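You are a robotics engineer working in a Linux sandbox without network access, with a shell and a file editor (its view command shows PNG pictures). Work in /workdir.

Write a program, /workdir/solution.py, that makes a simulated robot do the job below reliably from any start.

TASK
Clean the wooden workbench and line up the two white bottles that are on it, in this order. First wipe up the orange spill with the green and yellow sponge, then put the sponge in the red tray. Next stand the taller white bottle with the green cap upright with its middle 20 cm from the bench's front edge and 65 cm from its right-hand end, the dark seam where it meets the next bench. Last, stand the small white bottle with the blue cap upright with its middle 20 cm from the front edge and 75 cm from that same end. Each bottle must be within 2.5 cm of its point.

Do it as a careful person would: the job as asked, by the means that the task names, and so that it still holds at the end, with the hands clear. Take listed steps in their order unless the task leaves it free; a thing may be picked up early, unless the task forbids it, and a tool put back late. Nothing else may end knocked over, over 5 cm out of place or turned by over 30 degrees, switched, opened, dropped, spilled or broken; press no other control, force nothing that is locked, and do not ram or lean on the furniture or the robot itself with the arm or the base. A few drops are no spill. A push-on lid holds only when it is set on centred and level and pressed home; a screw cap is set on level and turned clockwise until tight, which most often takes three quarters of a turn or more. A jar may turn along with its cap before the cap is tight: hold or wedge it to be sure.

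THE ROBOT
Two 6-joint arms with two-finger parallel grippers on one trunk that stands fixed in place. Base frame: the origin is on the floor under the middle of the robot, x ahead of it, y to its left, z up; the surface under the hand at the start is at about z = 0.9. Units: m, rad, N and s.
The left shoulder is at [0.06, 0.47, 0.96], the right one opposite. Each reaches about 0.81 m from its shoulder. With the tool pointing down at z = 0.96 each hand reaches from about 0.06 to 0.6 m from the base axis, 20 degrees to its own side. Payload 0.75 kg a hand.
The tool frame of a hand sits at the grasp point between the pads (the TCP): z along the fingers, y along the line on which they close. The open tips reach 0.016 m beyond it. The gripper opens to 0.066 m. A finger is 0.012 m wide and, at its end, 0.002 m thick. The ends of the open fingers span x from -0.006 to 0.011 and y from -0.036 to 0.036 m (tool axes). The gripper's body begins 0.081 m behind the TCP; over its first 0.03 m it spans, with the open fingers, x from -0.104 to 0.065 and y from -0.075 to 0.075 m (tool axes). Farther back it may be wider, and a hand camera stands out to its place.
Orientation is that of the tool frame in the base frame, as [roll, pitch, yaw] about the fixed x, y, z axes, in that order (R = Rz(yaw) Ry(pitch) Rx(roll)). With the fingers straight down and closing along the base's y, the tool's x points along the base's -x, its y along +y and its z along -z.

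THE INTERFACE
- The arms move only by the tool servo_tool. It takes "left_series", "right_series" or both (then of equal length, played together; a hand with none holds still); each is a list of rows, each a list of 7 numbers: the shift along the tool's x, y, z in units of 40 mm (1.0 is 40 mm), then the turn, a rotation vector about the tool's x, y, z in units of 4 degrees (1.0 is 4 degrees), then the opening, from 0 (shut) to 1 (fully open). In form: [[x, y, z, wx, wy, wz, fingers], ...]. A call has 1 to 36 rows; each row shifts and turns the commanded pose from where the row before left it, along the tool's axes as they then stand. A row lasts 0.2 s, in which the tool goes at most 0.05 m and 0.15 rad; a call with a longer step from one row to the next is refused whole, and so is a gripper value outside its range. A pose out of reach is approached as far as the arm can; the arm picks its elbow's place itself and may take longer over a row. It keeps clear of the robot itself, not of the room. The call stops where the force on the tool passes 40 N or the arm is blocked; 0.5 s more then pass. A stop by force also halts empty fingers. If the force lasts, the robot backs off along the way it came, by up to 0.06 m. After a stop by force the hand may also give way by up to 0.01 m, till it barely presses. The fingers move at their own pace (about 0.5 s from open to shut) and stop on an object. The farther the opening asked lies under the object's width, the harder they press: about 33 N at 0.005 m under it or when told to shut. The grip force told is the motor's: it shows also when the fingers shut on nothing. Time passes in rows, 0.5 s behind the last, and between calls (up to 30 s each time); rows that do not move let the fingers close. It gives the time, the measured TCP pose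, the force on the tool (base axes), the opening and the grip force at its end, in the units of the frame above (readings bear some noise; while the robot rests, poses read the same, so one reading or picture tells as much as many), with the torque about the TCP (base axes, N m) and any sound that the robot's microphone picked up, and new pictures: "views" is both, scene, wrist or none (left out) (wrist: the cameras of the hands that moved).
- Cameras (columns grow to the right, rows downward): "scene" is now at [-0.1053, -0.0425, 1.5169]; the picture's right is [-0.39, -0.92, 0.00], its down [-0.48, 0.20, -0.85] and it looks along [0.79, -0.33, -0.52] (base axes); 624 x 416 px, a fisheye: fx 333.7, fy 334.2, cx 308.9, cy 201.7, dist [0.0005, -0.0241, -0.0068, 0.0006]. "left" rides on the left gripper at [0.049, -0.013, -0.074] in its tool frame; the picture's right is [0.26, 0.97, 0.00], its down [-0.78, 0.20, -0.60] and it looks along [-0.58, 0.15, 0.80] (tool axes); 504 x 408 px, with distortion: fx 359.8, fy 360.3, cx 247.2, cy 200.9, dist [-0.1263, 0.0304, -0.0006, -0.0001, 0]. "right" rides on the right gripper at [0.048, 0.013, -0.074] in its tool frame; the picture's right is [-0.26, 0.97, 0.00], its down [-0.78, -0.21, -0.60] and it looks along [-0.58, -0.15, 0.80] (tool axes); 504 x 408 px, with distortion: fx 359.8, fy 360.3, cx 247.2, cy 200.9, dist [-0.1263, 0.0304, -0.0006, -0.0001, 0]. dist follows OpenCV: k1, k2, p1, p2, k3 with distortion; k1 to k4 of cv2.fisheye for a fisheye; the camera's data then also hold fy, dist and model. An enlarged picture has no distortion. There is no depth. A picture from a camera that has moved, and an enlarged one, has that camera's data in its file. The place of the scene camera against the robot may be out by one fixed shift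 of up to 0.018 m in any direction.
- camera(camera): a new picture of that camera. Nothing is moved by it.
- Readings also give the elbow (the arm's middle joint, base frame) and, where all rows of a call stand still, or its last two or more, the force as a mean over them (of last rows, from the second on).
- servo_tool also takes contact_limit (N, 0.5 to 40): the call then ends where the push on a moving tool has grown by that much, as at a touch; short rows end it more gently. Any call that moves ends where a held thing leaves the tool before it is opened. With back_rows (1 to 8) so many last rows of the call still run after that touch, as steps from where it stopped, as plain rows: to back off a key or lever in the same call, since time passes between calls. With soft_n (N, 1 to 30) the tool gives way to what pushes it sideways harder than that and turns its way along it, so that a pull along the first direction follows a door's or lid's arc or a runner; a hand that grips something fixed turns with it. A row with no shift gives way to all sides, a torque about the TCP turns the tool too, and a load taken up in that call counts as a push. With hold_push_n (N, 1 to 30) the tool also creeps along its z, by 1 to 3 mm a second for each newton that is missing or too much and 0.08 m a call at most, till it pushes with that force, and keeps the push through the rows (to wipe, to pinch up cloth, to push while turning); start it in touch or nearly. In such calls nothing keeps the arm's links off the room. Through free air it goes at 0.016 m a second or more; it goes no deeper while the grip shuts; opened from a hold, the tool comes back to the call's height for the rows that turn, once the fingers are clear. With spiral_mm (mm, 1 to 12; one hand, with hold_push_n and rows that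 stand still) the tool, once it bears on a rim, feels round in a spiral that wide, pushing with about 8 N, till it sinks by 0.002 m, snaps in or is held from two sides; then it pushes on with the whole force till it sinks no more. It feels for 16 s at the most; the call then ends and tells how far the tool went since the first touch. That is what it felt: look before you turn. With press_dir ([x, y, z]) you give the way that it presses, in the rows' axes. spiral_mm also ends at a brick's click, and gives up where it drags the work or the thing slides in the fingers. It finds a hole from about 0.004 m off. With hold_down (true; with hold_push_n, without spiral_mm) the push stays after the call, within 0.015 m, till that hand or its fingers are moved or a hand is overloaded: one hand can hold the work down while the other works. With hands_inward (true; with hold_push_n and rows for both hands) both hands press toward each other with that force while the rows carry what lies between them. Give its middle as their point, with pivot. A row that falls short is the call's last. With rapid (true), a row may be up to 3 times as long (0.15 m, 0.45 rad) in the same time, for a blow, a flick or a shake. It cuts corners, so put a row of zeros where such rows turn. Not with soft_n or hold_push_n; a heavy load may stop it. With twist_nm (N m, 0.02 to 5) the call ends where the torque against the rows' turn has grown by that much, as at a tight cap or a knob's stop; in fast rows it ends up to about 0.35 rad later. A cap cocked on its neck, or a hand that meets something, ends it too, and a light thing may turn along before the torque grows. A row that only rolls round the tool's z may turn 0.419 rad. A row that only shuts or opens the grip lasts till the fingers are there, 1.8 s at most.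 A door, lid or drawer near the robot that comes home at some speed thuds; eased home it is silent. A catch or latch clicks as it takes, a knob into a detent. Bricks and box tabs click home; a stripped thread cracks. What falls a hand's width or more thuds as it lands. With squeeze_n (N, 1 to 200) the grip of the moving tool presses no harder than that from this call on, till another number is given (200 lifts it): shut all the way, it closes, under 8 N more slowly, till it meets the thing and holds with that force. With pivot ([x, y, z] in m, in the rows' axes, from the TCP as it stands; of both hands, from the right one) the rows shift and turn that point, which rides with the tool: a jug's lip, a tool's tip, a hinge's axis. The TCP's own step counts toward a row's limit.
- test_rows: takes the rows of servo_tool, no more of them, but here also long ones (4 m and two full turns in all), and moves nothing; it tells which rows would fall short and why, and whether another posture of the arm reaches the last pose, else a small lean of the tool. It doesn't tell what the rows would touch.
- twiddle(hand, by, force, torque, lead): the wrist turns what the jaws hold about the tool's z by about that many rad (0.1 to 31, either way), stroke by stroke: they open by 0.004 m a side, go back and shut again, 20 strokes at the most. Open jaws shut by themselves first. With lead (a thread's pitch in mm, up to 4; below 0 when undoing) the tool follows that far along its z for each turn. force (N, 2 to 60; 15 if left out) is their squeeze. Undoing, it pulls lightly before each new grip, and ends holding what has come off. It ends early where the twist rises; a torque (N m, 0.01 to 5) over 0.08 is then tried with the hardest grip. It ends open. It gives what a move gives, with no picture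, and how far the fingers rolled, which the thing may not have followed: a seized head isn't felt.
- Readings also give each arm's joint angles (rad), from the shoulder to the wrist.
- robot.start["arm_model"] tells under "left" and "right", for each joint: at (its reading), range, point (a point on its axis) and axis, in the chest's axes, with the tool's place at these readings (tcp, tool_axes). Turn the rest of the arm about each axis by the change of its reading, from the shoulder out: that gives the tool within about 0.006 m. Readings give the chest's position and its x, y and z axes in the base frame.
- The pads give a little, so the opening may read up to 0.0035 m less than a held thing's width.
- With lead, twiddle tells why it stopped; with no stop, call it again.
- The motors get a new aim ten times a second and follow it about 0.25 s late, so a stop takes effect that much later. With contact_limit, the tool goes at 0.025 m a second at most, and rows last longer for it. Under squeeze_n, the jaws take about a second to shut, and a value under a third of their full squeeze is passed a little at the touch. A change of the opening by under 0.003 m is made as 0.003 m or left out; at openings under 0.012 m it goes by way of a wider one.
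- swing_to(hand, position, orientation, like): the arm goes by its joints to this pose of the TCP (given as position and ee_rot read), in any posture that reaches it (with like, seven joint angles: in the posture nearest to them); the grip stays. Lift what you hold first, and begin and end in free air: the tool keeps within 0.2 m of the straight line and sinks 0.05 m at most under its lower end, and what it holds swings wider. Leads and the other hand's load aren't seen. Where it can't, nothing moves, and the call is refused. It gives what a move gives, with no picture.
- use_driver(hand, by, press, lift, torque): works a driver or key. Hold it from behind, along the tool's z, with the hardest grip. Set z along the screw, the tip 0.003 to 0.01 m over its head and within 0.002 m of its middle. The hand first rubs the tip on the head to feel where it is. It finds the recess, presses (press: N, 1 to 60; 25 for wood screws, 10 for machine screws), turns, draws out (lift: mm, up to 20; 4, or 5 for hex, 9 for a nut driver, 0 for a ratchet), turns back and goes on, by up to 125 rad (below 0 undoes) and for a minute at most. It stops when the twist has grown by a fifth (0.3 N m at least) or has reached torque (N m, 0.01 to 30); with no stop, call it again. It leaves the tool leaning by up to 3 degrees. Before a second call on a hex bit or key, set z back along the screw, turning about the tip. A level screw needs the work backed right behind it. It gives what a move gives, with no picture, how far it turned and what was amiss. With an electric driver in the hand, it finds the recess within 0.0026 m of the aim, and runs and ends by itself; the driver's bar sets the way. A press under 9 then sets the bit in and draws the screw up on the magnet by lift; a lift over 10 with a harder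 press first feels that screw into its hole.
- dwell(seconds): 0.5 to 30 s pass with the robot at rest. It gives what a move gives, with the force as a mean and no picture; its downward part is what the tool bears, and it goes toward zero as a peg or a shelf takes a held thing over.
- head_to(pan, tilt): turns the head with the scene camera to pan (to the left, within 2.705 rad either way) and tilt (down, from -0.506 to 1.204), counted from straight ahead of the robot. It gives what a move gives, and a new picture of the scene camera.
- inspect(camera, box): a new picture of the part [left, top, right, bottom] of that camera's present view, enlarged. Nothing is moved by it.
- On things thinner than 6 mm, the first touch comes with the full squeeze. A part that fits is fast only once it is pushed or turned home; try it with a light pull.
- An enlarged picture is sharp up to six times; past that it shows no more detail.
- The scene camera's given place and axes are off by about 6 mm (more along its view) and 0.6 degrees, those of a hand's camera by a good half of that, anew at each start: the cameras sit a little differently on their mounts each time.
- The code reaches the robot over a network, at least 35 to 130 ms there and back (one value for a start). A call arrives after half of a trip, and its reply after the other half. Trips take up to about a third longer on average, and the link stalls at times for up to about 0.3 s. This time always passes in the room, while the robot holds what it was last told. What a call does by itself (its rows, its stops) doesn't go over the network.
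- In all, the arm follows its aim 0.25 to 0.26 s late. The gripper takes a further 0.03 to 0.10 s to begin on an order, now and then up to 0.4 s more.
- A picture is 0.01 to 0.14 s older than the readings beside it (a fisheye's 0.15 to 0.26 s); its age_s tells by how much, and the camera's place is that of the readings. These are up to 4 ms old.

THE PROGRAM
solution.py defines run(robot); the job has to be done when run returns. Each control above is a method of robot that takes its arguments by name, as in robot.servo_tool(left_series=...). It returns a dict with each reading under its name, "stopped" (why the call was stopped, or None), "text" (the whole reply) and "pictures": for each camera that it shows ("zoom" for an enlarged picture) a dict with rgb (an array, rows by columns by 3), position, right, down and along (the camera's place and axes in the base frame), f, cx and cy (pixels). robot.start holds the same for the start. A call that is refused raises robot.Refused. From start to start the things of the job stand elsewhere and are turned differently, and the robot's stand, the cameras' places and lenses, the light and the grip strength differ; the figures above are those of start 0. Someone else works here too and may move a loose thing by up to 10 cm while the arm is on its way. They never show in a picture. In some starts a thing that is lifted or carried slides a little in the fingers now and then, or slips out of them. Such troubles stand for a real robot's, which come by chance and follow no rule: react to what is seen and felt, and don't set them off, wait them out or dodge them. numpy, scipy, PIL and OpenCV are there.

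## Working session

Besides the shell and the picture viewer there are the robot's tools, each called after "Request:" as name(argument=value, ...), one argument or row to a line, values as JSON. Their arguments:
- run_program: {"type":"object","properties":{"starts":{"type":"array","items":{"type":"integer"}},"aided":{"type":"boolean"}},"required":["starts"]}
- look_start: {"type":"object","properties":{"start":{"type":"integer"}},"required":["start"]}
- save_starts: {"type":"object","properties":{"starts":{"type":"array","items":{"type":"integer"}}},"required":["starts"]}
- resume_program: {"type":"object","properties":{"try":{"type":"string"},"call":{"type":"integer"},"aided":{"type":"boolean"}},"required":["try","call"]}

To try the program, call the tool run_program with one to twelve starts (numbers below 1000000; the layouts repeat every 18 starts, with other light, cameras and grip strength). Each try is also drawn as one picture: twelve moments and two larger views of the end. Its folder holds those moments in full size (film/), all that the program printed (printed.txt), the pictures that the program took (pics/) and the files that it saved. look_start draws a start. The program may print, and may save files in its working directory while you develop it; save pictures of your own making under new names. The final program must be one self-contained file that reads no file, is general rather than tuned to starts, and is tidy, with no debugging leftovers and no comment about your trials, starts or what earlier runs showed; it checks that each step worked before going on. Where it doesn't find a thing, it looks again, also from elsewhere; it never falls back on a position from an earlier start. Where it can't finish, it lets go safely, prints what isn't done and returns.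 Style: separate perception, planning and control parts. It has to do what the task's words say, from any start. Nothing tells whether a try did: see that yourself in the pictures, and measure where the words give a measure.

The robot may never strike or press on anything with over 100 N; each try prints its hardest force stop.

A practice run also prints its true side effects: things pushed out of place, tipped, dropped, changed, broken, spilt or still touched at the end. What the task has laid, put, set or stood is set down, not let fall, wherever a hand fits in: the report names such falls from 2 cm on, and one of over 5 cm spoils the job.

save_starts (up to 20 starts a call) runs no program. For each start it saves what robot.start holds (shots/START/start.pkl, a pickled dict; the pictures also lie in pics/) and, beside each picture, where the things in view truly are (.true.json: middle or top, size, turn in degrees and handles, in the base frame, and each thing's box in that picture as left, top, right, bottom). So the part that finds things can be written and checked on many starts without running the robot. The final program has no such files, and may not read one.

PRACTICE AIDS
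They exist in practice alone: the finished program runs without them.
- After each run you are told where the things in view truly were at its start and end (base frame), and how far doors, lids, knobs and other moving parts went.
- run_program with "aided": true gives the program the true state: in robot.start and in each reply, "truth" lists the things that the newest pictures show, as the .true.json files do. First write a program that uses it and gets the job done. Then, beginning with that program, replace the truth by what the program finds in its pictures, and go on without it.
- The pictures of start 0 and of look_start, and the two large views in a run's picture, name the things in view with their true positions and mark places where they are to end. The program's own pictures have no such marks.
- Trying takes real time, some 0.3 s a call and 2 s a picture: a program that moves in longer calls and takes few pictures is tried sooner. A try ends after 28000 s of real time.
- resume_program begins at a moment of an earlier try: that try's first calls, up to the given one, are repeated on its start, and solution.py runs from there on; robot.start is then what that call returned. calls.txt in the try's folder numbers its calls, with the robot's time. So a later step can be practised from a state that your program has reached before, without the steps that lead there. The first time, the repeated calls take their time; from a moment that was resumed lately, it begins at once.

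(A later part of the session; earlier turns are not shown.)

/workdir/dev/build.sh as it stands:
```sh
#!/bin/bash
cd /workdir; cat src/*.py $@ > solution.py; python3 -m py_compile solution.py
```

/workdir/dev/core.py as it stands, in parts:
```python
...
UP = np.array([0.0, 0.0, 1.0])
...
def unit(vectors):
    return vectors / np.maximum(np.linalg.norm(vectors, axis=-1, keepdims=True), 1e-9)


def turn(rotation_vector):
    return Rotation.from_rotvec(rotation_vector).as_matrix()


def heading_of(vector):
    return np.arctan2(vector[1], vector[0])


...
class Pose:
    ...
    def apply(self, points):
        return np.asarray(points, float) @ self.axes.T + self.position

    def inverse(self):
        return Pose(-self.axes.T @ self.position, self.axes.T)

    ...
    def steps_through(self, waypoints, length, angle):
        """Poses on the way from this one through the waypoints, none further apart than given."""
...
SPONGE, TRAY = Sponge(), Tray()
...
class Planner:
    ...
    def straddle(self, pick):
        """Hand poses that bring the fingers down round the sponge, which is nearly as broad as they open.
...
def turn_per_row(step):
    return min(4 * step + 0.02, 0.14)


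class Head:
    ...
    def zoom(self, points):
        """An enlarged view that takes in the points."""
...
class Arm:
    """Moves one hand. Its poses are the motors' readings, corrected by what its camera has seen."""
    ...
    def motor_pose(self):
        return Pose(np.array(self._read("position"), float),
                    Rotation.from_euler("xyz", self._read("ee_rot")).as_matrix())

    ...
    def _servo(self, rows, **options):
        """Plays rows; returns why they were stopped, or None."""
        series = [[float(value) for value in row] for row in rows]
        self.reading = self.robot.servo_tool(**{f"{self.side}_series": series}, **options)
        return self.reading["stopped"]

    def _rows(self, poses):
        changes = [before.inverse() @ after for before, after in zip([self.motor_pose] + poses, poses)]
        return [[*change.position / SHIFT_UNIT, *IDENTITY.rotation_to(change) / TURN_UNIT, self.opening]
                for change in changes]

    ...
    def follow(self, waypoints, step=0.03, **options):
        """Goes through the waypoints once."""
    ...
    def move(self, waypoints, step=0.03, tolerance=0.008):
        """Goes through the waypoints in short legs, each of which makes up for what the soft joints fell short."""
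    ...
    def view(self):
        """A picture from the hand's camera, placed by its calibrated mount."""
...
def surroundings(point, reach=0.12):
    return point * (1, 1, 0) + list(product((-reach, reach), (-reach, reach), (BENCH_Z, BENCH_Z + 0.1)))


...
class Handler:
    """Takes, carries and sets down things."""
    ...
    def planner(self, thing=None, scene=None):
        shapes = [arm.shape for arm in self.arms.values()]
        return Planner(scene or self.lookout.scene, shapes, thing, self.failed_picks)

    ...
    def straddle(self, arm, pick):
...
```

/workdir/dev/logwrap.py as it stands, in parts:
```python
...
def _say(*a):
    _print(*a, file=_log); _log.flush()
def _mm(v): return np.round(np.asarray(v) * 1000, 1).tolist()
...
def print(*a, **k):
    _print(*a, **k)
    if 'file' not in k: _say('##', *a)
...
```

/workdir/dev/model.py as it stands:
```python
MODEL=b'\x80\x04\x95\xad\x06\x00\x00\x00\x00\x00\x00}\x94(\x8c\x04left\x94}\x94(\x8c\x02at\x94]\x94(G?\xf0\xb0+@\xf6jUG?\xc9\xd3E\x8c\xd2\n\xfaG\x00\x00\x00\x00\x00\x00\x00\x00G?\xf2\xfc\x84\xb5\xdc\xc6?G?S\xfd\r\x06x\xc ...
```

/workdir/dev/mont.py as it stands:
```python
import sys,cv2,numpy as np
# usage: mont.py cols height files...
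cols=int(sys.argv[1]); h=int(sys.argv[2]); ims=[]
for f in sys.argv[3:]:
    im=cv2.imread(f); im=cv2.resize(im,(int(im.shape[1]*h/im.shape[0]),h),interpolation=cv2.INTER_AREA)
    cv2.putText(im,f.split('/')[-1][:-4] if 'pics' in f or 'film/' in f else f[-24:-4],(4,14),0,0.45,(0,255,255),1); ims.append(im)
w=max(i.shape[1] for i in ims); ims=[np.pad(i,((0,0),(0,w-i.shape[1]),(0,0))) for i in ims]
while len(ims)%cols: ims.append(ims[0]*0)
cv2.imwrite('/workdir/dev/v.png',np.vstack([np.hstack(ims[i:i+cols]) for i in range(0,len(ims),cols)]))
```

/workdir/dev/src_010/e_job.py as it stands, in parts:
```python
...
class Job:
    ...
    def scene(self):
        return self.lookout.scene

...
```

```bash
cd /workdir; sed 's/, /,/g' runs/016_start17/log.txt | cut -c1-230 | head -150
```

```text
1 ser park<clear_hands l13 t3 p[0.274,0.45,1.143] F[3.8,-1.7,-4.6] g0.066/0.0
2 ser park<clear_hands r9 t6 p[0.271,-0.52,1.142] F[0.1,0.5,-10.3] g0.066/0.0
3 hea aim<survey
4 ins zoom<survey
5 ins zoom<survey
6 ins zoom<survey
7 ins zoom<survey
8 ins zoom<survey
9 ins zoom<survey
    survey {'small': ([0.289,0.088],0),'tall ': ([0.475,0.06],0),'red t': ([0.508,-0.297],0),'spong': ([0.364,-0.285],0)} corner [0.2684,-0.7817]
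10 ins zoom<find_spill
11 ser move<take r4 t17 p[0.303,-0.456,1.102] F[3.4,-1.5,8.9] g0.066/0.0
12 ser move<take r5 t19 p[0.331,-0.388,1.049] F[2.1,-1.6,6.8] g0.066/0.3
13 ser move<take r4 t20 p[0.36,-0.321,0.995] F[-9.6,-3.2,-0.8] g0.066/0.1
14 ser move<take r1 t21 p[0.364,-0.317,0.998] F[-11.5,-4.3,-3.8] g0.066/0.0
15 ins zoom<notice_moves
16 cam view<sight
    sight sponge tool-axes shift [-3.3,4.3,4.1] turn [-3.0,-0.0,-0.8] in-tool [2.5,4.1,91.8] corr [0.0,0.0,0.0] [0.0,0.0,0.0]
17 ser move<take r3 t23 p[0.368,-0.3,0.974] F[3.6,-0.3,6.2] g0.066/0.0
18 ser move<take r1 t24 p[0.365,-0.3,0.969] F[2.9,0.6,4.4] g0.066/0.1
19 cam view<sight
    sight sponge tool-axes shift [0.4,-0.8,-1.0] turn [-0.1,-0.1,0.2] in-tool [5.5,0.5,57.9] corr [3.3,0.5,-4.2] [3.0,0.0,0.8]
20 ser move<straddle r4 t26 p[0.369,-0.288,0.964] F[-14.7,-3.6,-3.2] g0.066/0.0
21 ser move<straddle r2 t26 p[0.38,-0.282,0.968] F[-15.3,-3.1,-3.5] g0.066/0.1
22 ser move<straddle r4 t28 p[0.384,-0.281,0.955] F[4.2,-0.1,6.2] g0.066/0.1
23 ser move<straddle r2 t29 p[0.378,-0.281,0.944] F[8.3,2.7,4.4] g0.066/0.1
24 ser straddle<take r15 t33 p[0.352,-0.283,0.933] F[13.8,3.3,-0.4] g0.066/0.0 | spong [0.336,-0.287,0.933] 0.965
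25 cam view<sight
    sight sponge NONE
26 ser move<straddle r2 t34 p[0.35,-0.282,0.925] F[15.6,4.4,-1.3] g0.066/0.0
27 ser set_fingers<grip r2 t35 p[0.349,-0.282,0.924] F[14.8,3.7,0.1] g0.029/2.3 | spong [0.348,-0.287,0.933] 0.965
28 ser rise<take r2 t36 p[0.344,-0.283,0.939] F[-1.8,-0.5,-10.3] g0.029/1.2 | spong [0.344,-0.288,0.947] 0.979
29 ser set_fingers<rise r2 t37 p[0.345,-0.283,0.94] F[-2.4,-1.1,-10.1] g0.029/1.8 | spong [0.344,-0.287,0.948] 0.98
## Setback: the sponge slipped out of the hand.
30 ser set_fingers<let_go r2 t39 p[0.345,-0.283,0.94] F[2.8,0.7,1.4] g0.066/0.1 | spong [0.341,-0.286,0.933] 0.965
31 ser park<clear_hands r6 t41 p[0.345,-0.314,1.011] F[-1.2,0.8,-10.5] g0.066/0.1
32 ser park<clear_hands r4 t42 p[0.343,-0.315,1.119] F[-0.9,-0.2,-9.2] g0.066/0.0
33 ser park<clear_hands r13 t46 p[0.269,-0.52,1.153] F[-4.7,3.0,-11.6] g0.066/0.0
34 ins zoom<survey
35 ins zoom<survey
36 ins zoom<survey
37 ins zoom<survey
38 ins zoom<survey
    survey {'small': ([0.289,0.088],0),'tall ': ([0.475,0.06],0),'red t': ([0.508,-0.297],0),'spong': ([0.342,-0.288],90)} corner [0.2684,-0.7817]
39 ser move<take r4 t55 p[0.294,-0.46,1.112] F[10.4,-2.5,9.8] g0.066/0.2
40 ser move<take r4 t56 p[0.309,-0.385,1.078] F[0.6,-1.2,6.6] g0.066/0.1
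41 ser move<take r4 t58 p[0.339,-0.323,1.03] F[2.0,-0.3,6.2] g0.066/0.2
42 ser move<take r1 t59 p[0.338,-0.322,1.029] F[0.7,-0.4,2.2] g0.066/0.1
43 ins zoom<notice_moves
44 cam view<sight
    sight sponge tool-axes shift [1.6,3.1,-1.9] turn [-0.4,1.3,-0.2] in-tool [11.8,3.8,99.7] corr [0.0,0.0,0.0] [0.0,0.0,0.0]
45 ser move<take r2 t60 p[0.336,-0.309,1.01] F[1.8,-1.1,6.6] g0.066/0.1
46 cam view<sight
    sight sponge tool-axes shift [-3.3,-1.4,6.4] turn [0.3,-0.3,-0.4] in-tool [10.4,-1.4,83.3] corr [0.6,-2.5,1.6] [0.4,-1.3,0.2]
47 ser move<straddle r4 t62 p[0.341,-0.291,0.998] F[13.3,4.2,3.3] g0.066/0.1
48 ser move<straddle r3 t63 p[0.343,-0.284,0.999] F[13.9,4.4,3.4] g0.066/0.1
49 ser move<straddle r4 t64 p[0.343,-0.284,0.99] F[2.3,3.4,7.3] g0.066/0.1
50 ser move<straddle r3 t66 p[0.344,-0.285,0.979] F[-0.4,-0.2,4.6] g0.066/0.0
51 ser straddle<take r15 t69 p[0.366,-0.288,0.966] F[-13.8,-2.5,-4.3] g0.066/0.3 | spong [0.346,-0.287,0.933] 0.967
52 cam view<sight
    sight sponge NONE
53 ser move<straddle r3 t71 p[0.362,-0.286,0.958] F[6.8,2.1,5.8] g0.066/0.2 | spong [0.344,-0.286,0.932] 0.965
54 ser move<straddle r2 t72 p[0.356,-0.286,0.951] F[13.3,4.4,2.3] g0.066/0.2 | spong [0.341,-0.286,0.933] 0.965
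55 ser move<straddle r2 t73 p[0.355,-0.285,0.954] F[5.5,0.6,-6.1] g0.066/0.1
56 ser set_fingers<grip r2 t74 p[0.355,-0.285,0.954] F[6.2,1.8,0.1] g0.028/2.4 | spong [0.352,-0.288,0.933] 0.967
57 ser rise<take r2 t75 p[0.352,-0.285,0.971] F[-0.5,-1.7,-10.6] g0.028/1.9 | spong [0.349,-0.287,0.95] 0.984
58 ser set_fingers<rise r2 t76 p[0.352,-0.285,0.972] F[0.2,0.0,-10.0] g0.028/2.5 | spong [0.349,-0.287,0.951] 0.984
59 ser move<rub_over r4 t78 p[0.362,-0.213,0.981] F[-12.1,-7.1,-5.4] g0.028/2.1 | spong [0.36,-0.213,0.961] 0.994
60 ser move<rub_over r5 t80 p[0.388,-0.143,0.973] F[-14.0,-10.2,-5.0] g0.028/2.4 | spong [0.385,-0.142,0.951] 0.985
61 ser move<rub_over r4 t81 p[0.445,-0.098,0.974] F[-20.5,-15.0,-5.9] g0.028/2.4 | spong [0.442,-0.097,0.952] 0.986
62 ser move<rub_over r3 t82 p[0.476,-0.077,0.976] F[-13.5,-8.7,-2.2] g0.028/2.4 | spong [0.473,-0.074,0.955] 0.988
63 ins zoom<notice_moves | spong [0.473,-0.074,0.954] 0.988
64 ser rub_over<wipe r3 t84 p[0.475,-0.08,0.954] F[5.5,3.7,5.3] g0.028/2.5 | spong [0.472,-0.078,0.933] 0.966
65 ser rub<rub_over r36 t91 p[0.457,-0.07,0.919] F[19.2,15.4,7.0] g0.028/1.7 STOP stopped in row 35 (right hand): the held thing left the tool; the commanded pose is now the measured one | spong [0.456,-0.071,0.932] 0.965
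66 ser set_fingers<rub r2 t92 p[0.456,-0.07,0.919] F[20.3,16.1,7.4] g0.028/1.2
## Setback: the sponge slipped out of the hand.
67 ser set_fingers<let_go r2 t94 p[0.458,-0.071,0.921] F[1.2,-0.2,-0.7] g0.066/0.0 | spong [0.457,-0.072,0.932] 0.965
68 ser park<clear_hands r6 t96 p[0.471,-0.102,0.975] F[-5.0,-2.3,-9.6] g0.066/0.1
69 ser park<clear_hands r5 t98 p[0.465,-0.107,1.072] F[-12.7,-7.4,-4.8] g0.066/0.1
70 ser park<clear_hands r17 t102 p[0.273,-0.52,1.142] F[-3.3,1.5,-11.3] g0.066/0.0
71 ins zoom<survey
72 ins zoom<survey
73 ins zoom<survey
74 ins zoom<survey
75 ins zoom<survey
    survey {'small': ([0.289,0.088],0),'tall ': ([0.475,0.06],0),'red t': ([0.508,-0.297],0),'spong': ([0.48,-0.08],179)} corner [0.2684,-0.7817]
76 ser move<take r4 t106 p[0.324,-0.434,1.117] F[1.6,-0.7,7.8] g0.066/0.0
77 ser move<take r5 t108 p[0.364,-0.34,1.076] F[-12.4,-4.9,-8.5] g0.066/0.1
78 ser move<take r5 t109 p[0.426,-0.25,1.045] F[-14.4,-6.3,-6.7] g0.066/0.1
79 ser move<take r4 t111 p[0.476,-0.158,1.011] F[-21.2,-10.9,-7.4] g0.066/0.0
80 ser move<take r3 t112 p[0.496,-0.116,0.996] F[-28.7,-15.1,-8.5] g0.066/0.0
81 ins zoom<notice_moves
82 cam view<sight
    sight sponge NONE
## Setback: the hand's camera does not see the sponge where it was.
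83 ser park<clear_hands r6 t114 p[0.509,-0.145,1.043] F[-6.9,-3.2,-1.1] g0.066/0.0
84 ser park<clear_hands r3 t115 p[0.51,-0.144,1.053] F[1.3,1.8,1.9] g0.066/0.0
85 ser park<clear_hands r17 t120 p[0.268,-0.523,1.144] F[0.9,1.4,-10.0] g0.066/0.0
86 ins zoom<survey
87 ins zoom<survey
88 ins zoom<survey
89 ins zoom<survey
90 ins zoom<survey
    survey {'small': ([0.289,0.088],0),'tall ': ([0.475,0.061],0),'red t': ([0.508,-0.297],0),'spong': ([0.48,-0.08],179)} corner [0.2684,-0.7817]
91 ser move<take r4 t124 p[0.317,-0.436,1.123] F[1.3,-0.5,8.0] g0.066/0.0
92 ser move<take r5 t126 p[0.363,-0.341,1.075] F[-12.6,-4.3,-6.9] g0.066/0.1
93 ser move<take r4 t127 p[0.418,-0.251,1.046] F[-14.2,-7.0,-5.6] g0.066/0.1
94 ser move<take r4 t129 p[0.473,-0.161,1.009] F[-20.7,-10.6,-7.2] g0.066/0.1
95 ser move<take r3 t130 p[0.503,-0.115,0.998] F[-19.0,-10.7,-4.2] g0.066/0.1
96 ins zoom<notice_moves
97 cam view<sight
    sight sponge NONE
## Setback: the hand's camera does not see the sponge where it was.
98 ser park<clear_hands r6 t132 p[0.513,-0.136,1.021] F[17.2,9.6,1.3] g0.066/0.3
99 ser park<clear_hands r4 t133 p[0.511,-0.137,1.043] F[2.6,1.8,2.4] g0.066/0.1
100 ser park<clear_hands r17 t137 p[0.269,-0.521,1.148] F[0.4,1.2,-9.7] g0.066/0.0
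101 ins zoom<survey
102 ins zoom<survey
103 ins zoom<survey
104 ins zoom<survey
105 ins zoom<survey
    survey {'small': ([0.289,0.088],0),'tall ': ([0.475,0.061],0),'red t': ([0.508,-0.297],0),'spong': ([0.48,-0.08],179)} corner [0.2684,-0.7817]
106 ser move<take r4 t142 p[0.319,-0.434,1.121] F[1.4,-1.2,8.1] g0.066/0.1
107 ser move<take r5 t143 p[0.367,-0.341,1.077] F[-11.6,-4.5,-7.3] g0.066/0.0
108 ser move<take r4 t145 p[0.42,-0.248,1.048] F[-15.0,-7.8,-6.4] g0.066/0.0
109 ser move<take r4 t146 p[0.474,-0.16,1.011] F[-18.7,-9.8,-6.3] g0.066/0.0
110 ser move<take r3 t148 p[0.498,-0.116,0.995] F[-28.9,-15.6,-9.7] g0.066/0.1
111 ins zoom<notice_moves
112 cam view<sight
    sight sponge NONE
## Setback: the hand's camera does not see the sponge where it was.
113 ser park<clear_hands r6 t150 p[0.511,-0.143,1.042] F[-0.8,0.7,-0.1] g0.066/0.0
114 ser park<clear_hands r3 t150 p[0.512,-0.142,1.036] F[8.5,4.6,-1.1] g0.066/0.0
115 ser park<clear_hands r17 t155 p[0.266,-0.521,1.146] F[0.8,0.8,-10.1] g0.066/0.1
116 ins zoom<survey
117 ins zoom<survey
118 ins zoom<survey
119 ins zoom<survey
120 ins zoom<survey
    survey {'small': ([0.289,0.088],0),'tall ': ([0.475,0.06],0),'red t': ([0.508,-0.297],0),'spong': ([0.48,-0.08],179)} corner [0.2684,-0.7817]
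121 ser move<take r4 t159 p[0.315,-0.434,1.122] F[1.5,-0.6,7.9] g0.066/0.1
122 ser move<take r5 t161 p[0.367,-0.344,1.072] F[-12.4,-3.5,-7.3] g0.066/0.0
123 ser move<take r4 t162 p[0.419,-0.246,1.048] F[-15.3,-7.0,-6.6] g0.066/0.0
124 ser move<take r4 t164 p[0.472,-0.163,1.011] F[-21.3,-10.0,-7.9] g0.066/0.1
125 ser move<take r3 t165 p[0.5,-0.113,0.999] F[-29.4,-15.5,-9.5] g0.066/0.0
126 ins zoom<notice_moves
127 cam view<sight
    sight sponge NONE
## Setback: the hand's camera does not see the sponge where it was.
128 ser park<clear_hands r6 t167 p[0.51,-0.131,1.025] F[14.4,8.0,1.7] g0.066/0.1
```

View /workdir/runs/016_start17/film.png

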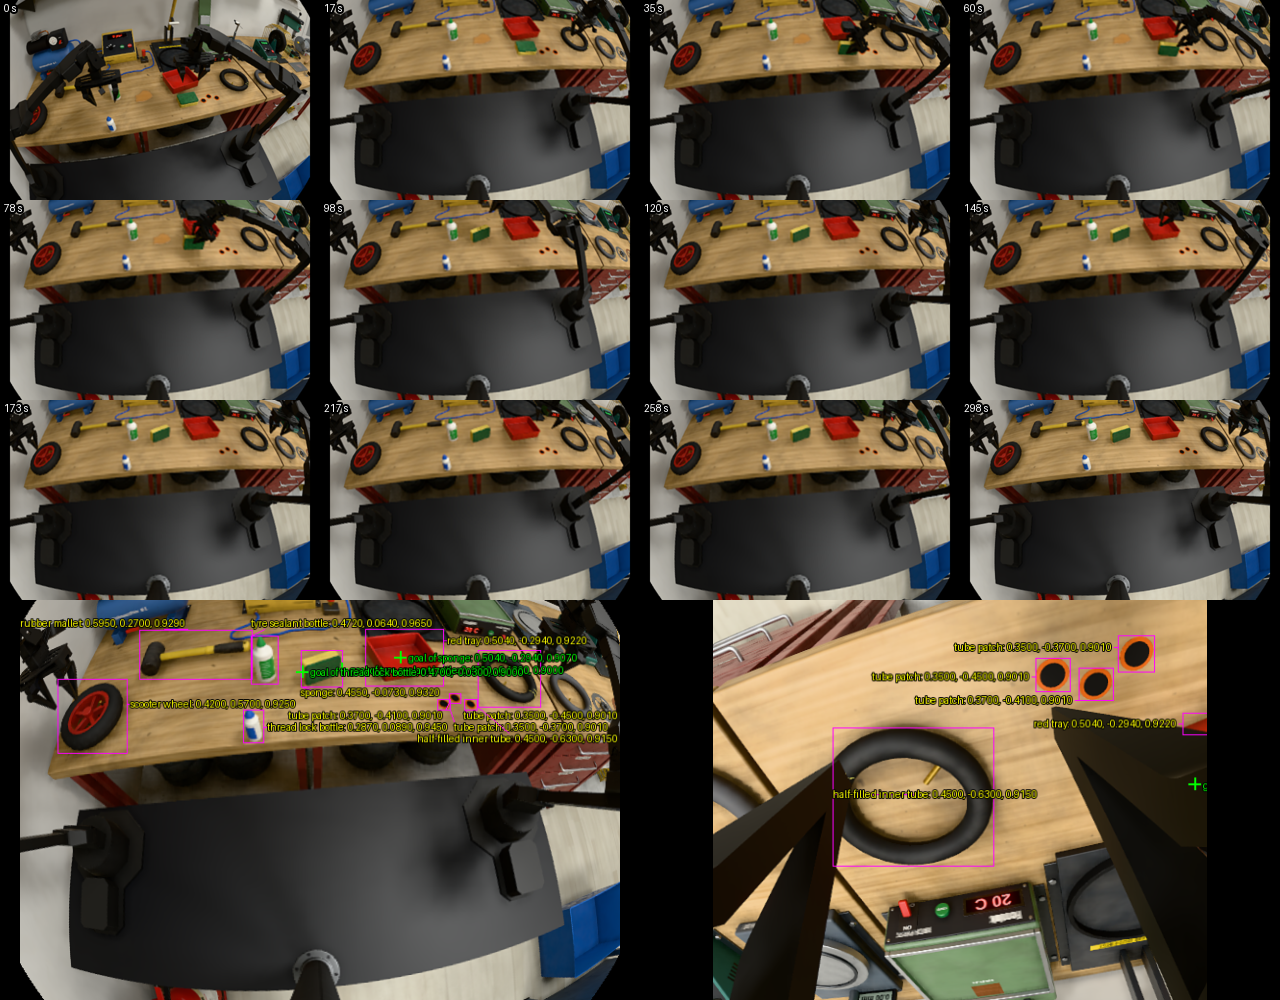

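```bash
cd /workdir; cat dev/exp3.py; cat dev/model.py | cut -c1-200; sed -n 20,28p runs/016_start17/calls.txt | cut -c1-1500; ls runs/016_start17 runs/016_start17/pics | head -30
```

```text
def run(robot):
    import pickle
    st=dict(robot.start)
    st.setdefault('arm_model', pickle.loads(MODEL))
    robot.start=st
    arm=Arm(robot,'right')
    def show(tag):
        r=robot.dwell(seconds=0.5)
        t=[t for t in r['truth'] if t['name']=='sponge'][0]
        print(tag,np.round(arm.pose.position,4),arm.gap,t['centre'],t.get('top_z'))
    show('start')
    arm.follow([arm.pose.shifted(0.06*UP)],0.031); show('up')
    arm.follow([backed(arm.pose,0.08)],0.015); show('back')

MODEL=b'\x80\x04\x95\xad\x06\x00\x00\x00\x00\x00\x00}\x94(\x8c\x04left\x94}\x94(\x8c\x02at\x94]\x94(G?\xf0\xb0+@\xf6jUG?\xc9\xd3E\x8c\xd2\n\xfaG\x00\x00\x00\x00\x00\x00\x00\x00G?\xf2\xfc\x84\xb5\xdc\x
20 25.5 s servo_tool
21 26.5 s servo_tool
22 27.9 s servo_tool
23 29.0 s servo_tool
24 32.6 s servo_tool
25 32.7 s camera
26 33.8 s servo_tool
27 35.0 s servo_tool
28 36.0 s servo_tool
runs/016_start17:
calls.txt
film
film.png
log.txt
pics
printed.txt
sights.pkl
solution.py

runs/016_start17/pics:
000_left.json
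000_left.png
000_right.json
000_right.png
000_scene.json
000_scene.png
004_scene.json
004_scene.png
005_zoom.json
005_zoom.png
006_zoom.json
006_zoom.png
007_zoom.json
007_zoom.png
008_zoom.json
008_zoom.png
009_zoom.json
009_zoom.png
010_zoom.json
```

```bash
cd /workdir; cat > dev/exp4.py <<'EOF'


class _Stop(Exception): pass
def _straddle(self, arm, pick):
    above, beside, nudging, upright, down = self.planner(SPONGE).straddle(pick)
    pose = self.lookout.scene.places[SPONGE]
    def tips(p): return [_mm(pose.inverse().apply(p.apply((0.004, s*0.033, 0.016)))) for s in (-1,1)]
    for n,p in zip('above beside nudging upright down'.split(),(above, beside, nudging, upright, down)): _say('plan',n,tips(p))
    arm.move([above], 0.01, tolerance=0.003); _say('at',tips(arm.pose))
    arm.move([beside], 0.005, tolerance=0.004); _say('at',tips(arm.pose))
    arm.view(); self.lookout.head.zoom(surroundings(pose.position,0.07))
    ahead=[w @ arm.correction.inverse() for w in (nudging, upright)]
    rows=arm._rows(arm.motor_pose.steps_through(ahead,0.003,turn_per_row(0.003)))
    for i in range(0,len(rows),3):
        arm._servo(rows[i:i+3]); _say('at',tips(arm.pose))
        arm.view(); self.lookout.head.zoom(surroundings(pose.position,0.07))
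    raise _Stop()
Handler.straddle=_straddle
_run2=run
def run(robot):
    try: _run2(robot)
    except _Stop: pass
EOF
dev/build.sh dev/logwrap.py dev/exp4.py
```

```text
(no output)
```

Request:
run_program(
  starts=[17],
  aided=true,
)

```text
start 17: the program ran to its end; ended at 39 s after 40 calls; force stops 0; side effects: sponge tipped; sponge was laid on the spill, not wiped over it; picture: runs/017_start17/film.png
truly, at the start (base frame, m): sponge middle [0.363, -0.283, 0.916]; red tray middle [0.504, -0.294, 0.922], turned 101.0 degrees; tyre sealant bottle middle [0.473, 0.062, 0.965], turned 25.0 degrees; tyre bench top top [0.418, -0.03, 0.9], turned -90.0 degrees; thread lock bottle middle [0.287, 0.089, 0.945], turned 155.0 degrees; tube patch middle [0.35, -0.37, 0.901], turned 90.0 degrees; tube patch middle [0.37, -0.41, 0.901], turned 90.0 degrees; tube patch middle [0.35, -0.45, 0.901], turned 90.0 degrees; half-filled inner tube middle [0.45, -0.63, 0.915], turned 130.0 degrees
truly, at the end (base frame, m): sponge middle [0.334, -0.287, 0.933]; red tray middle [0.504, -0.294, 0.922], turned 101.0 degrees; tyre sealant bottle middle [0.473, 0.062, 0.965], turned 25.0 degrees; tyre bench top top [0.418, -0.03, 0.9], turned -90.0 degrees; thread lock bottle middle [0.287, 0.089, 0.945], turned 155.0 degrees; tube patch middle [0.35, -0.37, 0.901], turned 90.0 degrees; tube patch middle [0.37, -0.41, 0.901], turned 90.0 degrees; tube patch middle [0.35, -0.45, 0.901], turned 90.0 degrees; scooter wheel middle [0.42, 0.57, 0.925], turned -70.0 degrees; small tyre middle [0.502, -0.252, 0.61], turned 115.0 degrees; half-filled inner tube middle [0.45, -0.63, 0.915], turned 130.0 degrees; small tyre middle [0.501, -0.255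, 0.56], turned 161.0 degrees; rubber mallet middle [0.595, 0.27, 0.929], turned 90.0 degrees; small tyre middle [0.498, -0.486, 0.61], turned -59.0 degrees; air hose middle [0.687, -0.007, 0.912]; air chuck middle [0.76, -0.135, 0.957], turned -90.0 degrees
truly, parts that move: patch press start button slides from 0 (shut) to 3 (open) mm: -0 at the start, -0 to -0 on the way, -0 at the end; patch press power switch turns from 0 (shut) to 50 (open) degrees: -0 at the start, -0 to -0 on the way, -0 at the end
```

```bash
cd /workdir; sed 's/, /,/g' runs/017_start17/log.txt | cut -c1-200 | tail -42; ls runs/017_start17/pics/*png | tail -14
```

```text
13 ser move<take r4 t22 p[0.361,-0.32,0.996] F[-8.4,-2.8,-0.1] g0.066/0.1
14 ser move<take r1 t23 p[0.364,-0.317,0.997] F[-12.6,-4.4,-4.7] g0.066/0.0
15 ins zoom<notice_moves
16 cam view<sight
    sight sponge tool-axes shift [-3.5,4.1,4.0] turn [-2.9,-0.0,-0.9] in-tool [1.8,3.4,91.2] corr [0.0,0.0,0.0] [0.0,0.0,0.0]
17 ser move<take r3 t25 p[0.369,-0.299,0.975] F[3.7,-0.5,6.3] g0.066/0.0
18 ser move<take r1 t26 p[0.363,-0.299,0.97] F[3.0,0.7,6.4] g0.066/0.1
19 cam view<sight
    sight sponge tool-axes shift [0.5,-0.5,-1.0] turn [-0.5,-0.1,-0.1] in-tool [6.8,-1.7,57.5] corr [3.5,0.5,-4.0] [2.9,0.0,0.9]
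plan above [[1.8,-41.7,28.8],[1.8,21.3,48.3]]
plan beside [[1.8,-41.7,7.8],[1.8,21.3,27.3]]
plan nudging [[1.8,-28.7,7.8],[1.8,34.3,27.3]]
plan upright [[1.8,-19.5,7.8],[1.8,46.5,7.8]]
plan down [[3.1,-17.0,-6.2],[3.1,49.0,-6.2]]
20 ser move<take r4 t27 p[0.37,-0.288,0.964] F[-15.8,-2.5,-4.5] g0.066/0.0
21 ser move<take r2 t28 p[0.381,-0.283,0.968] F[-16.2,-3.1,-4.1] g0.066/0.1
at [[0.8,-43.2,28.2],[1.1,19.8,47.7]]
22 ser move<take r4 t30 p[0.384,-0.281,0.956] F[3.9,-0.1,6.6] g0.066/0.0
23 ser move<take r2 t31 p[0.379,-0.282,0.947] F[4.4,0.3,6.7] g0.066/0.1
at [[2.1,-41.2,7.3],[2.2,21.9,26.8]]
24 cam view<take
25 ins zoom<take
26 ser take<wipe r3 t32 p[0.372,-0.282,0.94] F[12.4,3.3,1.7] g0.066/0.1 | spong [0.36,-0.283,0.919] 0.939
at [[1.6,-33.2,0.5],[1.3,29.4,21.2]]
27 cam view<take | spong [0.36,-0.283,0.92] 0.939
28 ins zoom<take
29 ser take<wipe r3 t34 p[0.366,-0.283,0.938] F[16.2,4.5,0.2] g0.066/0.0 | spong [0.356,-0.283,0.924] 0.949
at [[1.1,-27.9,-1.0],[1.1,35.2,18.5]]
30 cam view<take
31 ins zoom<take
32 ser take<wipe r3 t35 p[0.36,-0.282,0.936] F[16.0,3.3,0.5] g0.066/0.2 | spong [0.351,-0.283,0.928] 0.958
at [[1.7,-24.3,-0.6],[1.8,40.2,13.4]]
33 cam view<take
34 ins zoom<take
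35 ser take<wipe r3 t37 p[0.355,-0.281,0.934] F[13.8,3.0,2.0] g0.066/0.0 | spong [0.345,-0.283,0.931] 0.965
at [[3.0,-21.3,-0.9],[2.7,44.2,7.1]]
36 cam view<take
37 ins zoom<take
38 ser take<wipe r3 t38 p[0.352,-0.284,0.93] F[15.2,3.8,0.1] g0.066/0.0 | spong [0.334,-0.287,0.933] 0.965
at [[0.4,-19.5,-1.8],[0.0,46.5,-0.1]]
39 cam view<take
40 ins zoom<take
runs/017_start17/pics/018_right.png
runs/017_start17/pics/022_right.png
runs/017_start17/pics/028_right.png
runs/017_start17/pics/029_zoom.png
runs/017_start17/pics/031_right.png
runs/017_start17/pics/032_zoom.png
runs/017_start17/pics/034_right.png
runs/017_start17/pics/035_zoom.png
runs/017_start17/pics/037_right.png
runs/017_start17/pics/038_zoom.png
runs/017_start17/pics/041_right.png
runs/017_start17/pics/042_zoom.png
runs/017_start17/pics/044_right.png
runs/017_start17/pics/045_zoom.png
```

```bash
cd /workdir; p=runs/017_start17/pics; python3 dev/mont.py 4 330 $p/028_right.png $p/031_right.png $p/034_right.png $p/037_right.png $p/029_zoom.png $p/032_zoom.png $p/035_zoom.png $p/038_zoom.png
```

```text
(no output)
```

View /workdir/dev/v.png

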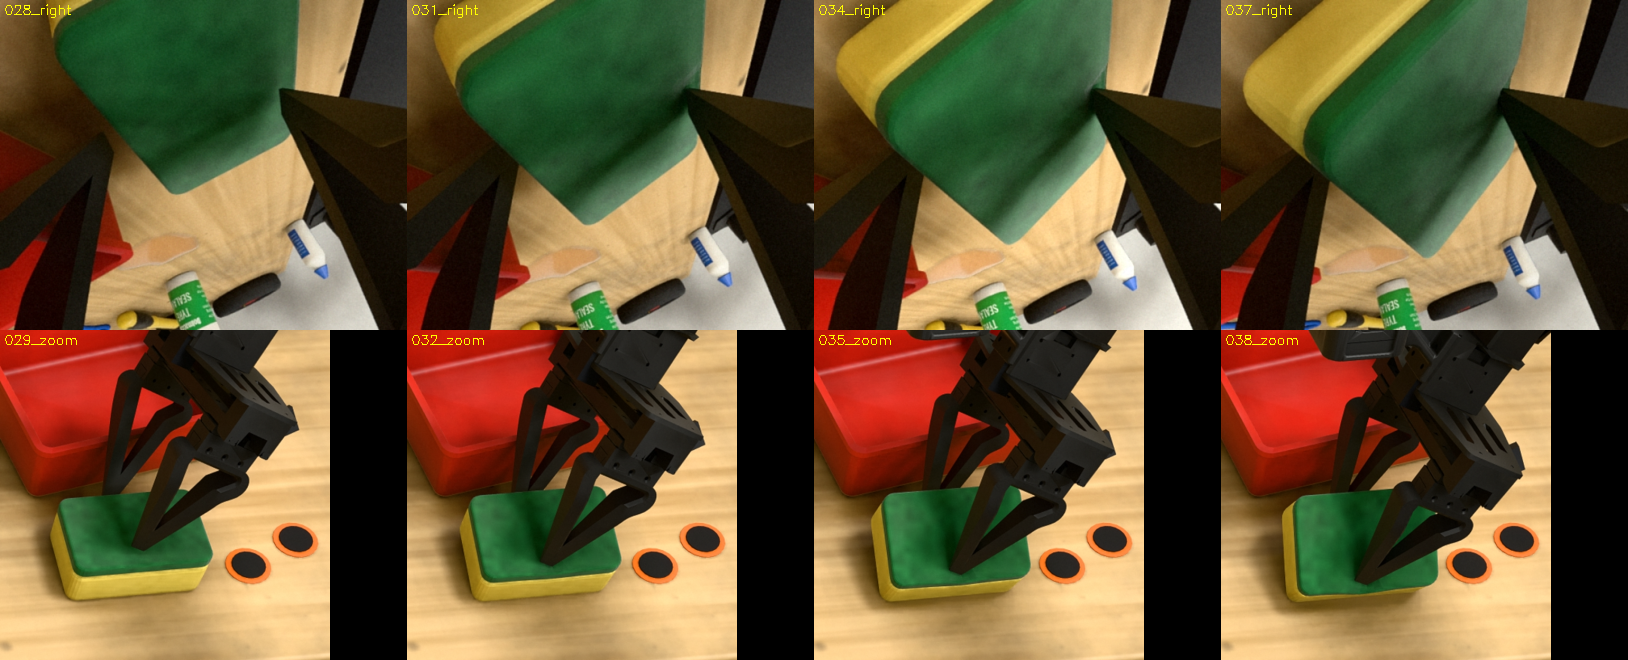

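```bash
cd /workdir; for d in runs/012* runs/014* runs/016*; do echo "$(basename $d) $(grep -m1 survey\ { $d/log.txt | sed "s/.*spong': (\(\[[^]]*\]\).*/\1/") $(grep -B1 -A3 -m1 'straddle<take' $d/log.txt | sed 's/, /,/g' | grep -v '^[0-9]* cam' | sed 's/ F\[[^]]*\] g[0-9./]*//; s/ser [a-z<_]* //; s/ t[0-9]*//; s/sight sponge tool-axes shift//; s/in-tool/T/; s/corr.*//' | tr '\n' ' ' | cut -c1-260)"; done
```

```text
012_start1 [0.262, 0.02] 18 r2 p[0.245,0.033,0.944] 19 r15 p[0.268,0.027,0.934] | spong [0.272,0.02,0.922] 0.946     sight spongeool-axes shift [-4.8,-0.4,-4.2] turn [-13.1,0.9,6.9] T [0.6,-0.4,17.2]  21 r3 p[0.273,0.029,0.918] | spong [0.277,0.02,0.916] 0.932 
012_start2 [0.449, -0.091] 20 r2 p[0.436,-0.094,0.943] 21 r15 p[0.465,-0.089,0.935] | spong [0.464,-0.089,0.916] 0.932     sight spongeool-axes shift [0.5,0.3,-0.6] turn [0.4,0.0,1.5] T [9.2,0.3,22.1]  23 r3 p[0.467,-0.089,0.923] | spong [0.465,-0.089,0.916] 0.932 
012_start3 [0.274, -0.161] 18 r2 p[0.27,-0.148,0.946] 19 r15 p[0.282,-0.172,0.93] | spong [0.279,-0.172,0.918] 0.934     sight spongeool-axes shift [-0.2,-0.7,-1.2] turn [-2.3,0.3,2.0] T [4.3,-0.7,13.8]  21 r2 p[0.285,-0.174,0.925] | spong [0.281,-0.174,0.916] 0.932 
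012_start4 [0.325, -0.213] 20 r2 p[0.342,-0.21,0.951] 21 r15 p[0.312,-0.213,0.931] | spong [0.311,-0.212,0.918] 0.936     sight spongeool-axes shift [-1.2,-0.7,-1.2] turn [4.0,0.3,-2.3] T [2.3,-0.7,12.3]  23 r2 p[0.31,-0.212,0.927] | spong [0.309,-0.211,0.916] 0.932 
012_start5 [0.409, -0.21] 22 r4 p[0.412,-0.214,0.956] 23 r14 p[0.403,-0.192,0.938] | spong [0.405,-0.202,0.916] 0.932     sight spongeool-axes shift [1.6,-2.1,-0.9] turn [-0.4,0.4,-0.4] T [6.8,-2.1,19.1]  25 r3 p[0.403,-0.184,0.93] | spong [0.402,-0.195,0.916] 0.932 
012_start6 [0.355, -0.064] 20 r2 p[0.337,-0.067,0.943] 21 r15 p[0.366,-0.063,0.936] | spong [0.365,-0.062,0.916] 0.932     sight spongeool-axes shift [0.6,0.5,-0.2] turn [-0.3,0.0,1.4] T [10.0,0.5,21.5]  23 r3 p[0.369,-0.061,0.93] | spong [0.367,-0.062,0.916] 0.933 
014_start10 [0.408, -0.149] 22 r2 p[0.42,-0.152,0.946] | spong [0.405,-0.148,0.916] 0.932 23 r15 p[0.398,-0.145,0.944] | spong [0.398,-0.146,0.92] 0.94     sight spongeool-axes shift [-2.8,-2.6,-2.8] turn [7.5,-0.1,-6.2] T [9.6,-2.6,20.3]  25 r4 p[0.391,-0.145,0.932] | spong [0.39,-0.145
014_start11 [0.283, -0.177] 19 r2 p[0.278,-0.17,0.945] 20 r15 p[0.294,-0.193,0.926] | spong [0.291,-0.188,0.916] 0.932     sight spongeool-axes shift [0.5,-0.3,-0.4] turn [-0.1,0.4,1.2] T [4.9,-0.3,12.9]  22 r1 p[0.296,-0.193,0.921] 
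014_start12 [0.261, -0.168] 20 r2 p[0.249,-0.155,0.946] 21 r15 p[0.266,-0.18,0.933] | spong [0.267,-0.18,0.916] 0.932     sight spongeool-axes shift [0.3,0.2,-0.8] turn [-0.4,0.0,-0.7] T [6.6,0.2,16.4]  23 r2 p[0.268,-0.18,0.928] | spong [0.268,-0.181,0.916] 0.932 
014_start7 [0.3, -0.161] 21 r3 p[0.285,-0.162,0.952] 22 r15 p[0.311,-0.159,0.935] | spong [0.309,-0.157,0.916] 0.932     sight spongeool-axes shift [-0.2,0.3,-0.3] turn [0.0,0.1,0.1] T [3.4,0.3,17.9]  24 r3 p[0.317,-0.154,0.927] | spong [0.315,-0.155,0.916] 0.932 
014_start8 [0.319, -0.142] 20 r2 p[0.33,-0.151,0.946] 21 r15 p[0.307,-0.136,0.928] | spong [0.307,-0.132,0.918] 0.936     sight spongeool-axes shift [-1.5,-1.6,-2.1] turn [4.3,0.4,-1.9] T [2.0,-1.6,12.6]  23 r2 p[0.306,-0.131,0.928] | spong [0.305,-0.127,0.916] 0.932 
014_start9 [0.413, -0.147] 19 r3 p[0.397,-0.153,0.941] 20 r15 p[0.422,-0.15,0.927] | spong [0.422,-0.143,0.916] 0.932     sight spongeool-axes shift [-2.5,0.4,0.4] turn [-0.0,0.2,-0.5] T [3.9,0.4,20.8]  22 r3 p[0.424,-0.147,0.916] | spong [0.424,-0.142,0.916] 0.932 
016_start13 [0.27, -0.13] 23 r3 p[0.256,-0.113,0.948] 24 r15 p[0.275,-0.136,0.93] | spong [0.277,-0.14,0.916] 0.932     sight spongeool-axes shift [1.1,0.2,-0.4] turn [0.2,0.2,0.1] T [3.8,0.2,11.7]  26 r1 p[0.278,-0.135,0.928] | spong [0.278,-0.141,0.916] 0.932 
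016_start14 [0.275, -0.13] 25 r3 p[0.265,-0.142,0.944] 26 r15 p[0.28,-0.123,0.928] | spong [0.277,-0.12,0.916] 0.932     sight spongeool-axes shift [-0.7,0.3,0.1] turn [1.3,0.2,1.9] T [6.2,0.3,18.3]  28 r3 p[0.281,-0.119,0.92] | spong [0.28,-0.117,0.916] 0.932 
016_start15 [0.314, -0.24] 23 r3 p[0.311,-0.25,0.95] 24 r15 p[0.308,-0.225,0.936] | spong [0.315,-0.232,0.919] 0.94     sight spongeool-axes shift [-4.2,-1.3,-2.5] turn [7.5,1.9,-5.1] T [2.9,-1.3,16.9]  26 r3 p[0.308,-0.218,0.928] | spong [0.315,-0.224,0.916] 0.932 
016_start16 [0.331, -0.211] 23 r2 p[0.337,-0.199,0.946] 24 r15 p[0.322,-0.223,0.926] | spong [0.321,-0.223,0.916] 0.932     sight spongeool-axes shift [0.8,-0.2,-0.3] turn [0.9,0.1,1.0] T [5.2,-0.2,12.3]  26 r1 p[0.322,-0.225,0.923] | spong [0.32,-0.224,0.916] 0.932 
016_start17 [0.364, -0.285] 23 r2 p[0.378,-0.281,0.944] 24 r15 p[0.352,-0.283,0.933] | spong [0.336,-0.287,0.933] 0.965     sight sponge NONE 26 r2 p[0.35,-0.282,0.925] 
016_start8 [0.319, -0.142] 23 r2 p[0.331,-0.152,0.947] 24 r15 p[0.308,-0.135,0.929] | spong [0.307,-0.132,0.917] 0.934     sight spongeool-axes shift [-0.4,-1.3,-1.5] turn [2.2,0.2,-1.2] T [3.8,-1.3,13.5]  26 r2 p[0.307,-0.132,0.928] | spong [0.305,-0.129,0.917] 0.933 
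```

```bash
cd /workdir; cat > dev/exp5.py <<'EOF'

def run(robot):
    import pickle
    st=dict(robot.start); st.setdefault('arm_model', pickle.loads(MODEL)); robot.start=st
    arm=Arm(robot,'right')
    arm.correction=Pose(np.array([3.1,1.0,-3.0])/1000, turn(np.radians([3.3,0.1,1.0])))
    def truth():
        t=[t for t in arm.reading['truth'] if t['name']=='sponge'][0]
        return t
    robot_view=lambda: None
    t=truth(); print(t)
    across=unit(arm.pose.axes[:,1]*(1,1,0)); across*=np.sign(across[0])
    heading=heading_of(np.cross(UP,across))
    base_axes=turn(-0.3*np.cross(UP,across))@arm.pose.axes
    side=np.sign(across@arm.pose.axes[:,1])
    def hand(c,outside,depth,lean,along=0):
        axes=turn(lean*np.cross(UP,across))@base_axes
        tip=axes@(0.006,side*0.033,0.016)
        return Pose(np.array([c[0],c[1],0.932])+(0.0325+outside)*across-depth*UP+along*np.cross(UP,across)-tip,axes)
    def show(tag,c):
        arm.reading=robot.dwell(seconds=0.5)
        t=truth(); tip=arm.pose.apply((0.006,side*0.033,0.016))
        print(tag,'tip out',round(((tip-c)@across-0.0325)*1000,1),'depth',round((0.932-tip[2])*1000,1),'sponge moved',round((np.array(t['centre'])-c)@across*1000,1),'top',t['top_z'])
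    for depth,lean,step in [(0.005,0.3,0.003),(0.016,0.3,0.003),(0.025,0.45,0.003),(0.005,0.15,0.003),(0.010,0.3,0.012)]:
        c=np.array(truth()['centre'])
        print('== depth',depth,'lean',lean,'step',step)
        arm.move([hand(c,0.009,depth,lean)],0.005,tolerance=0.002); show('beside',c)
        for o in ((0.004,0.001,-0.002,-0.005) if step<0.01 else (-0.005,)):
            arm.follow([hand(c,o,depth,lean)],step); show(o,c)
        arm.move([hand(c,0.009,depth,lean)],0.005,tolerance=0.003); show('back',c)
EOF
dev/build.sh dev/model.py dev/exp5.py
```

```text
(no output)
```

Request:
resume_program(
  try="017_start17",
  call=23,
  aided=true,
)

```text
start 17: the program crashed; ended at 80 s after 45 calls; force stops 1, the hardest at 40 N; side effects: sponge is still touched; sponge was laid on the spill, not wiped over it; picture: runs/018_start17/film.png
truly, at the start (base frame, m): sponge middle [0.363, -0.283, 0.916]; red tray middle [0.504, -0.294, 0.922], turned 101.0 degrees; tyre sealant bottle middle [0.473, 0.062, 0.965], turned 25.0 degrees; tyre bench top top [0.418, -0.03, 0.9], turned -90.0 degrees; thread lock bottle middle [0.287, 0.089, 0.945], turned 155.0 degrees; tube patch middle [0.35, -0.37, 0.901], turned 90.0 degrees; tube patch middle [0.37, -0.41, 0.901], turned 90.0 degrees; tube patch middle [0.35, -0.45, 0.901], turned 90.0 degrees; half-filled inner tube middle [0.45, -0.63, 0.915], turned 130.0 degrees
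truly, at the end (base frame, m): sponge middle [0.355, -0.283, 0.921]; red tray middle [0.513, -0.293, 0.922], turned 99.0 degrees; tyre sealant bottle middle [0.473, 0.062, 0.965], turned 25.0 degrees; tyre bench top top [0.418, -0.03, 0.9], turned -90.0 degrees; thread lock bottle middle [0.287, 0.089, 0.945], turned 155.0 degrees; tube patch middle [0.35, -0.37, 0.901], turned 90.0 degrees; tube patch middle [0.37, -0.41, 0.901], turned 90.0 degrees; tube patch middle [0.35, -0.45, 0.901], turned 90.0 degrees; scooter wheel middle [0.42, 0.57, 0.925], turned -70.0 degrees; small tyre middle [0.502, -0.252, 0.61], turned 115.0 degrees; half-filled inner tube middle [0.45, -0.63, 0.915], turned 130.0 degrees; small tyre middle [0.501, -0.255, 0.56], turned 161.0 degrees; rubber mallet middle [0.595, 0.27, 0.929], turned 90.0 degrees; small tyre middle [0.498, -0.486, 0.61], turned -59.0 degrees; air hose middle [0.687, -0.007, 0.912]; air chuck middle [0.76, -0.135, 0.957], turned -90.0 degrees
truly, parts that move: patch press power switch turns from 0 (shut) to 50 (open) degrees: -0 at the start, -0 to -0 on the way, -0 at the end
{'name': 'sponge', 'centre': [0.363, -0.283, 0.916], 'corners': [[0.333, -0.239, 0.903], [0.333, -0.328, 0.917], [0.393, -0.327, 0.903], [0.392, -0.238, 0.903]], 'top_z': 0.932}
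== depth 0.005 lean 0.3 step 0.003
beside tip out 9.3 depth 6.5 sponge moved 0.0 top 0.932
0.004 tip out 8.5 depth 3.9 sponge moved 0.0 top 0.932
0.001 tip out 0.3 depth 4.1 sponge moved 0.0 top 0.932
-0.002 tip out -1.6 depth 4.7 sponge moved -2.0 top 0.932
-0.005 tip out -4.9 depth 4.6 sponge moved -5.0 top 0.932
back tip out 9.2 depth 5.3 sponge moved -5.0 top 0.932
== depth 0.016 lean 0.3 step 0.003
beside tip out 10.1 depth 16.8 sponge moved -2.0 top 0.935
0.004 tip out 3.8 depth 20.8 sponge moved -6.0 top 0.946
0.001 tip out 0.1 depth 18.7 sponge moved -9.0 top 0.951
-0.002 tip out -2.9 depth 17.0 sponge moved -11.0 top 0.956
-0.005 tip out -5.5 depth 15.6 sponge moved -13.0 top 0.959
back tip out 9.5 depth 15.2 sponge moved -1.0 top 0.932
== depth 0.025 lean 0.45 step 0.003
beside tip out 10.0 depth 22.7 sponge moved 3.0 top 0.932
0.004 tip out 9.7 depth 23.1 sponge moved 3.0 top 0.932
0.001 tip out 8.0 depth 22.8 sponge moved 2.0 top 0.933
-0.002 tip out 2.5 depth 22.5 sponge moved -1.0 top 0.941
-0.005 tip out -3.6 depth 22.5 sponge moved -5.0 top 0.952
Traceback (most recent call last):
  File "solution.py", line 1640, in run
    arm.move([hand(c,0.009,depth,lean)],0.005,tolerance=0.003); show('back',c)
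    ~~~~~~~~^^^^^^^^^^^^^^^^^^^^^^^^^^^^^^^^^^^^^^^^^^^^^^^^^^
  File "solution.py", line 1191, in move
    self.follow([end], step)
    ~~~~~~~~~~~^^^^^^^^^^^^^
  File "solution.py", line 1182, in follow
    raise Setback(f"the {self.side} hand was {stopped}")
<run_path>.Setback: the right hand was stopped in row 3 (right hand): the force on the tool passed its limit at 40 N (the readings are from after the stop); the commanded pose is now the measured one
```

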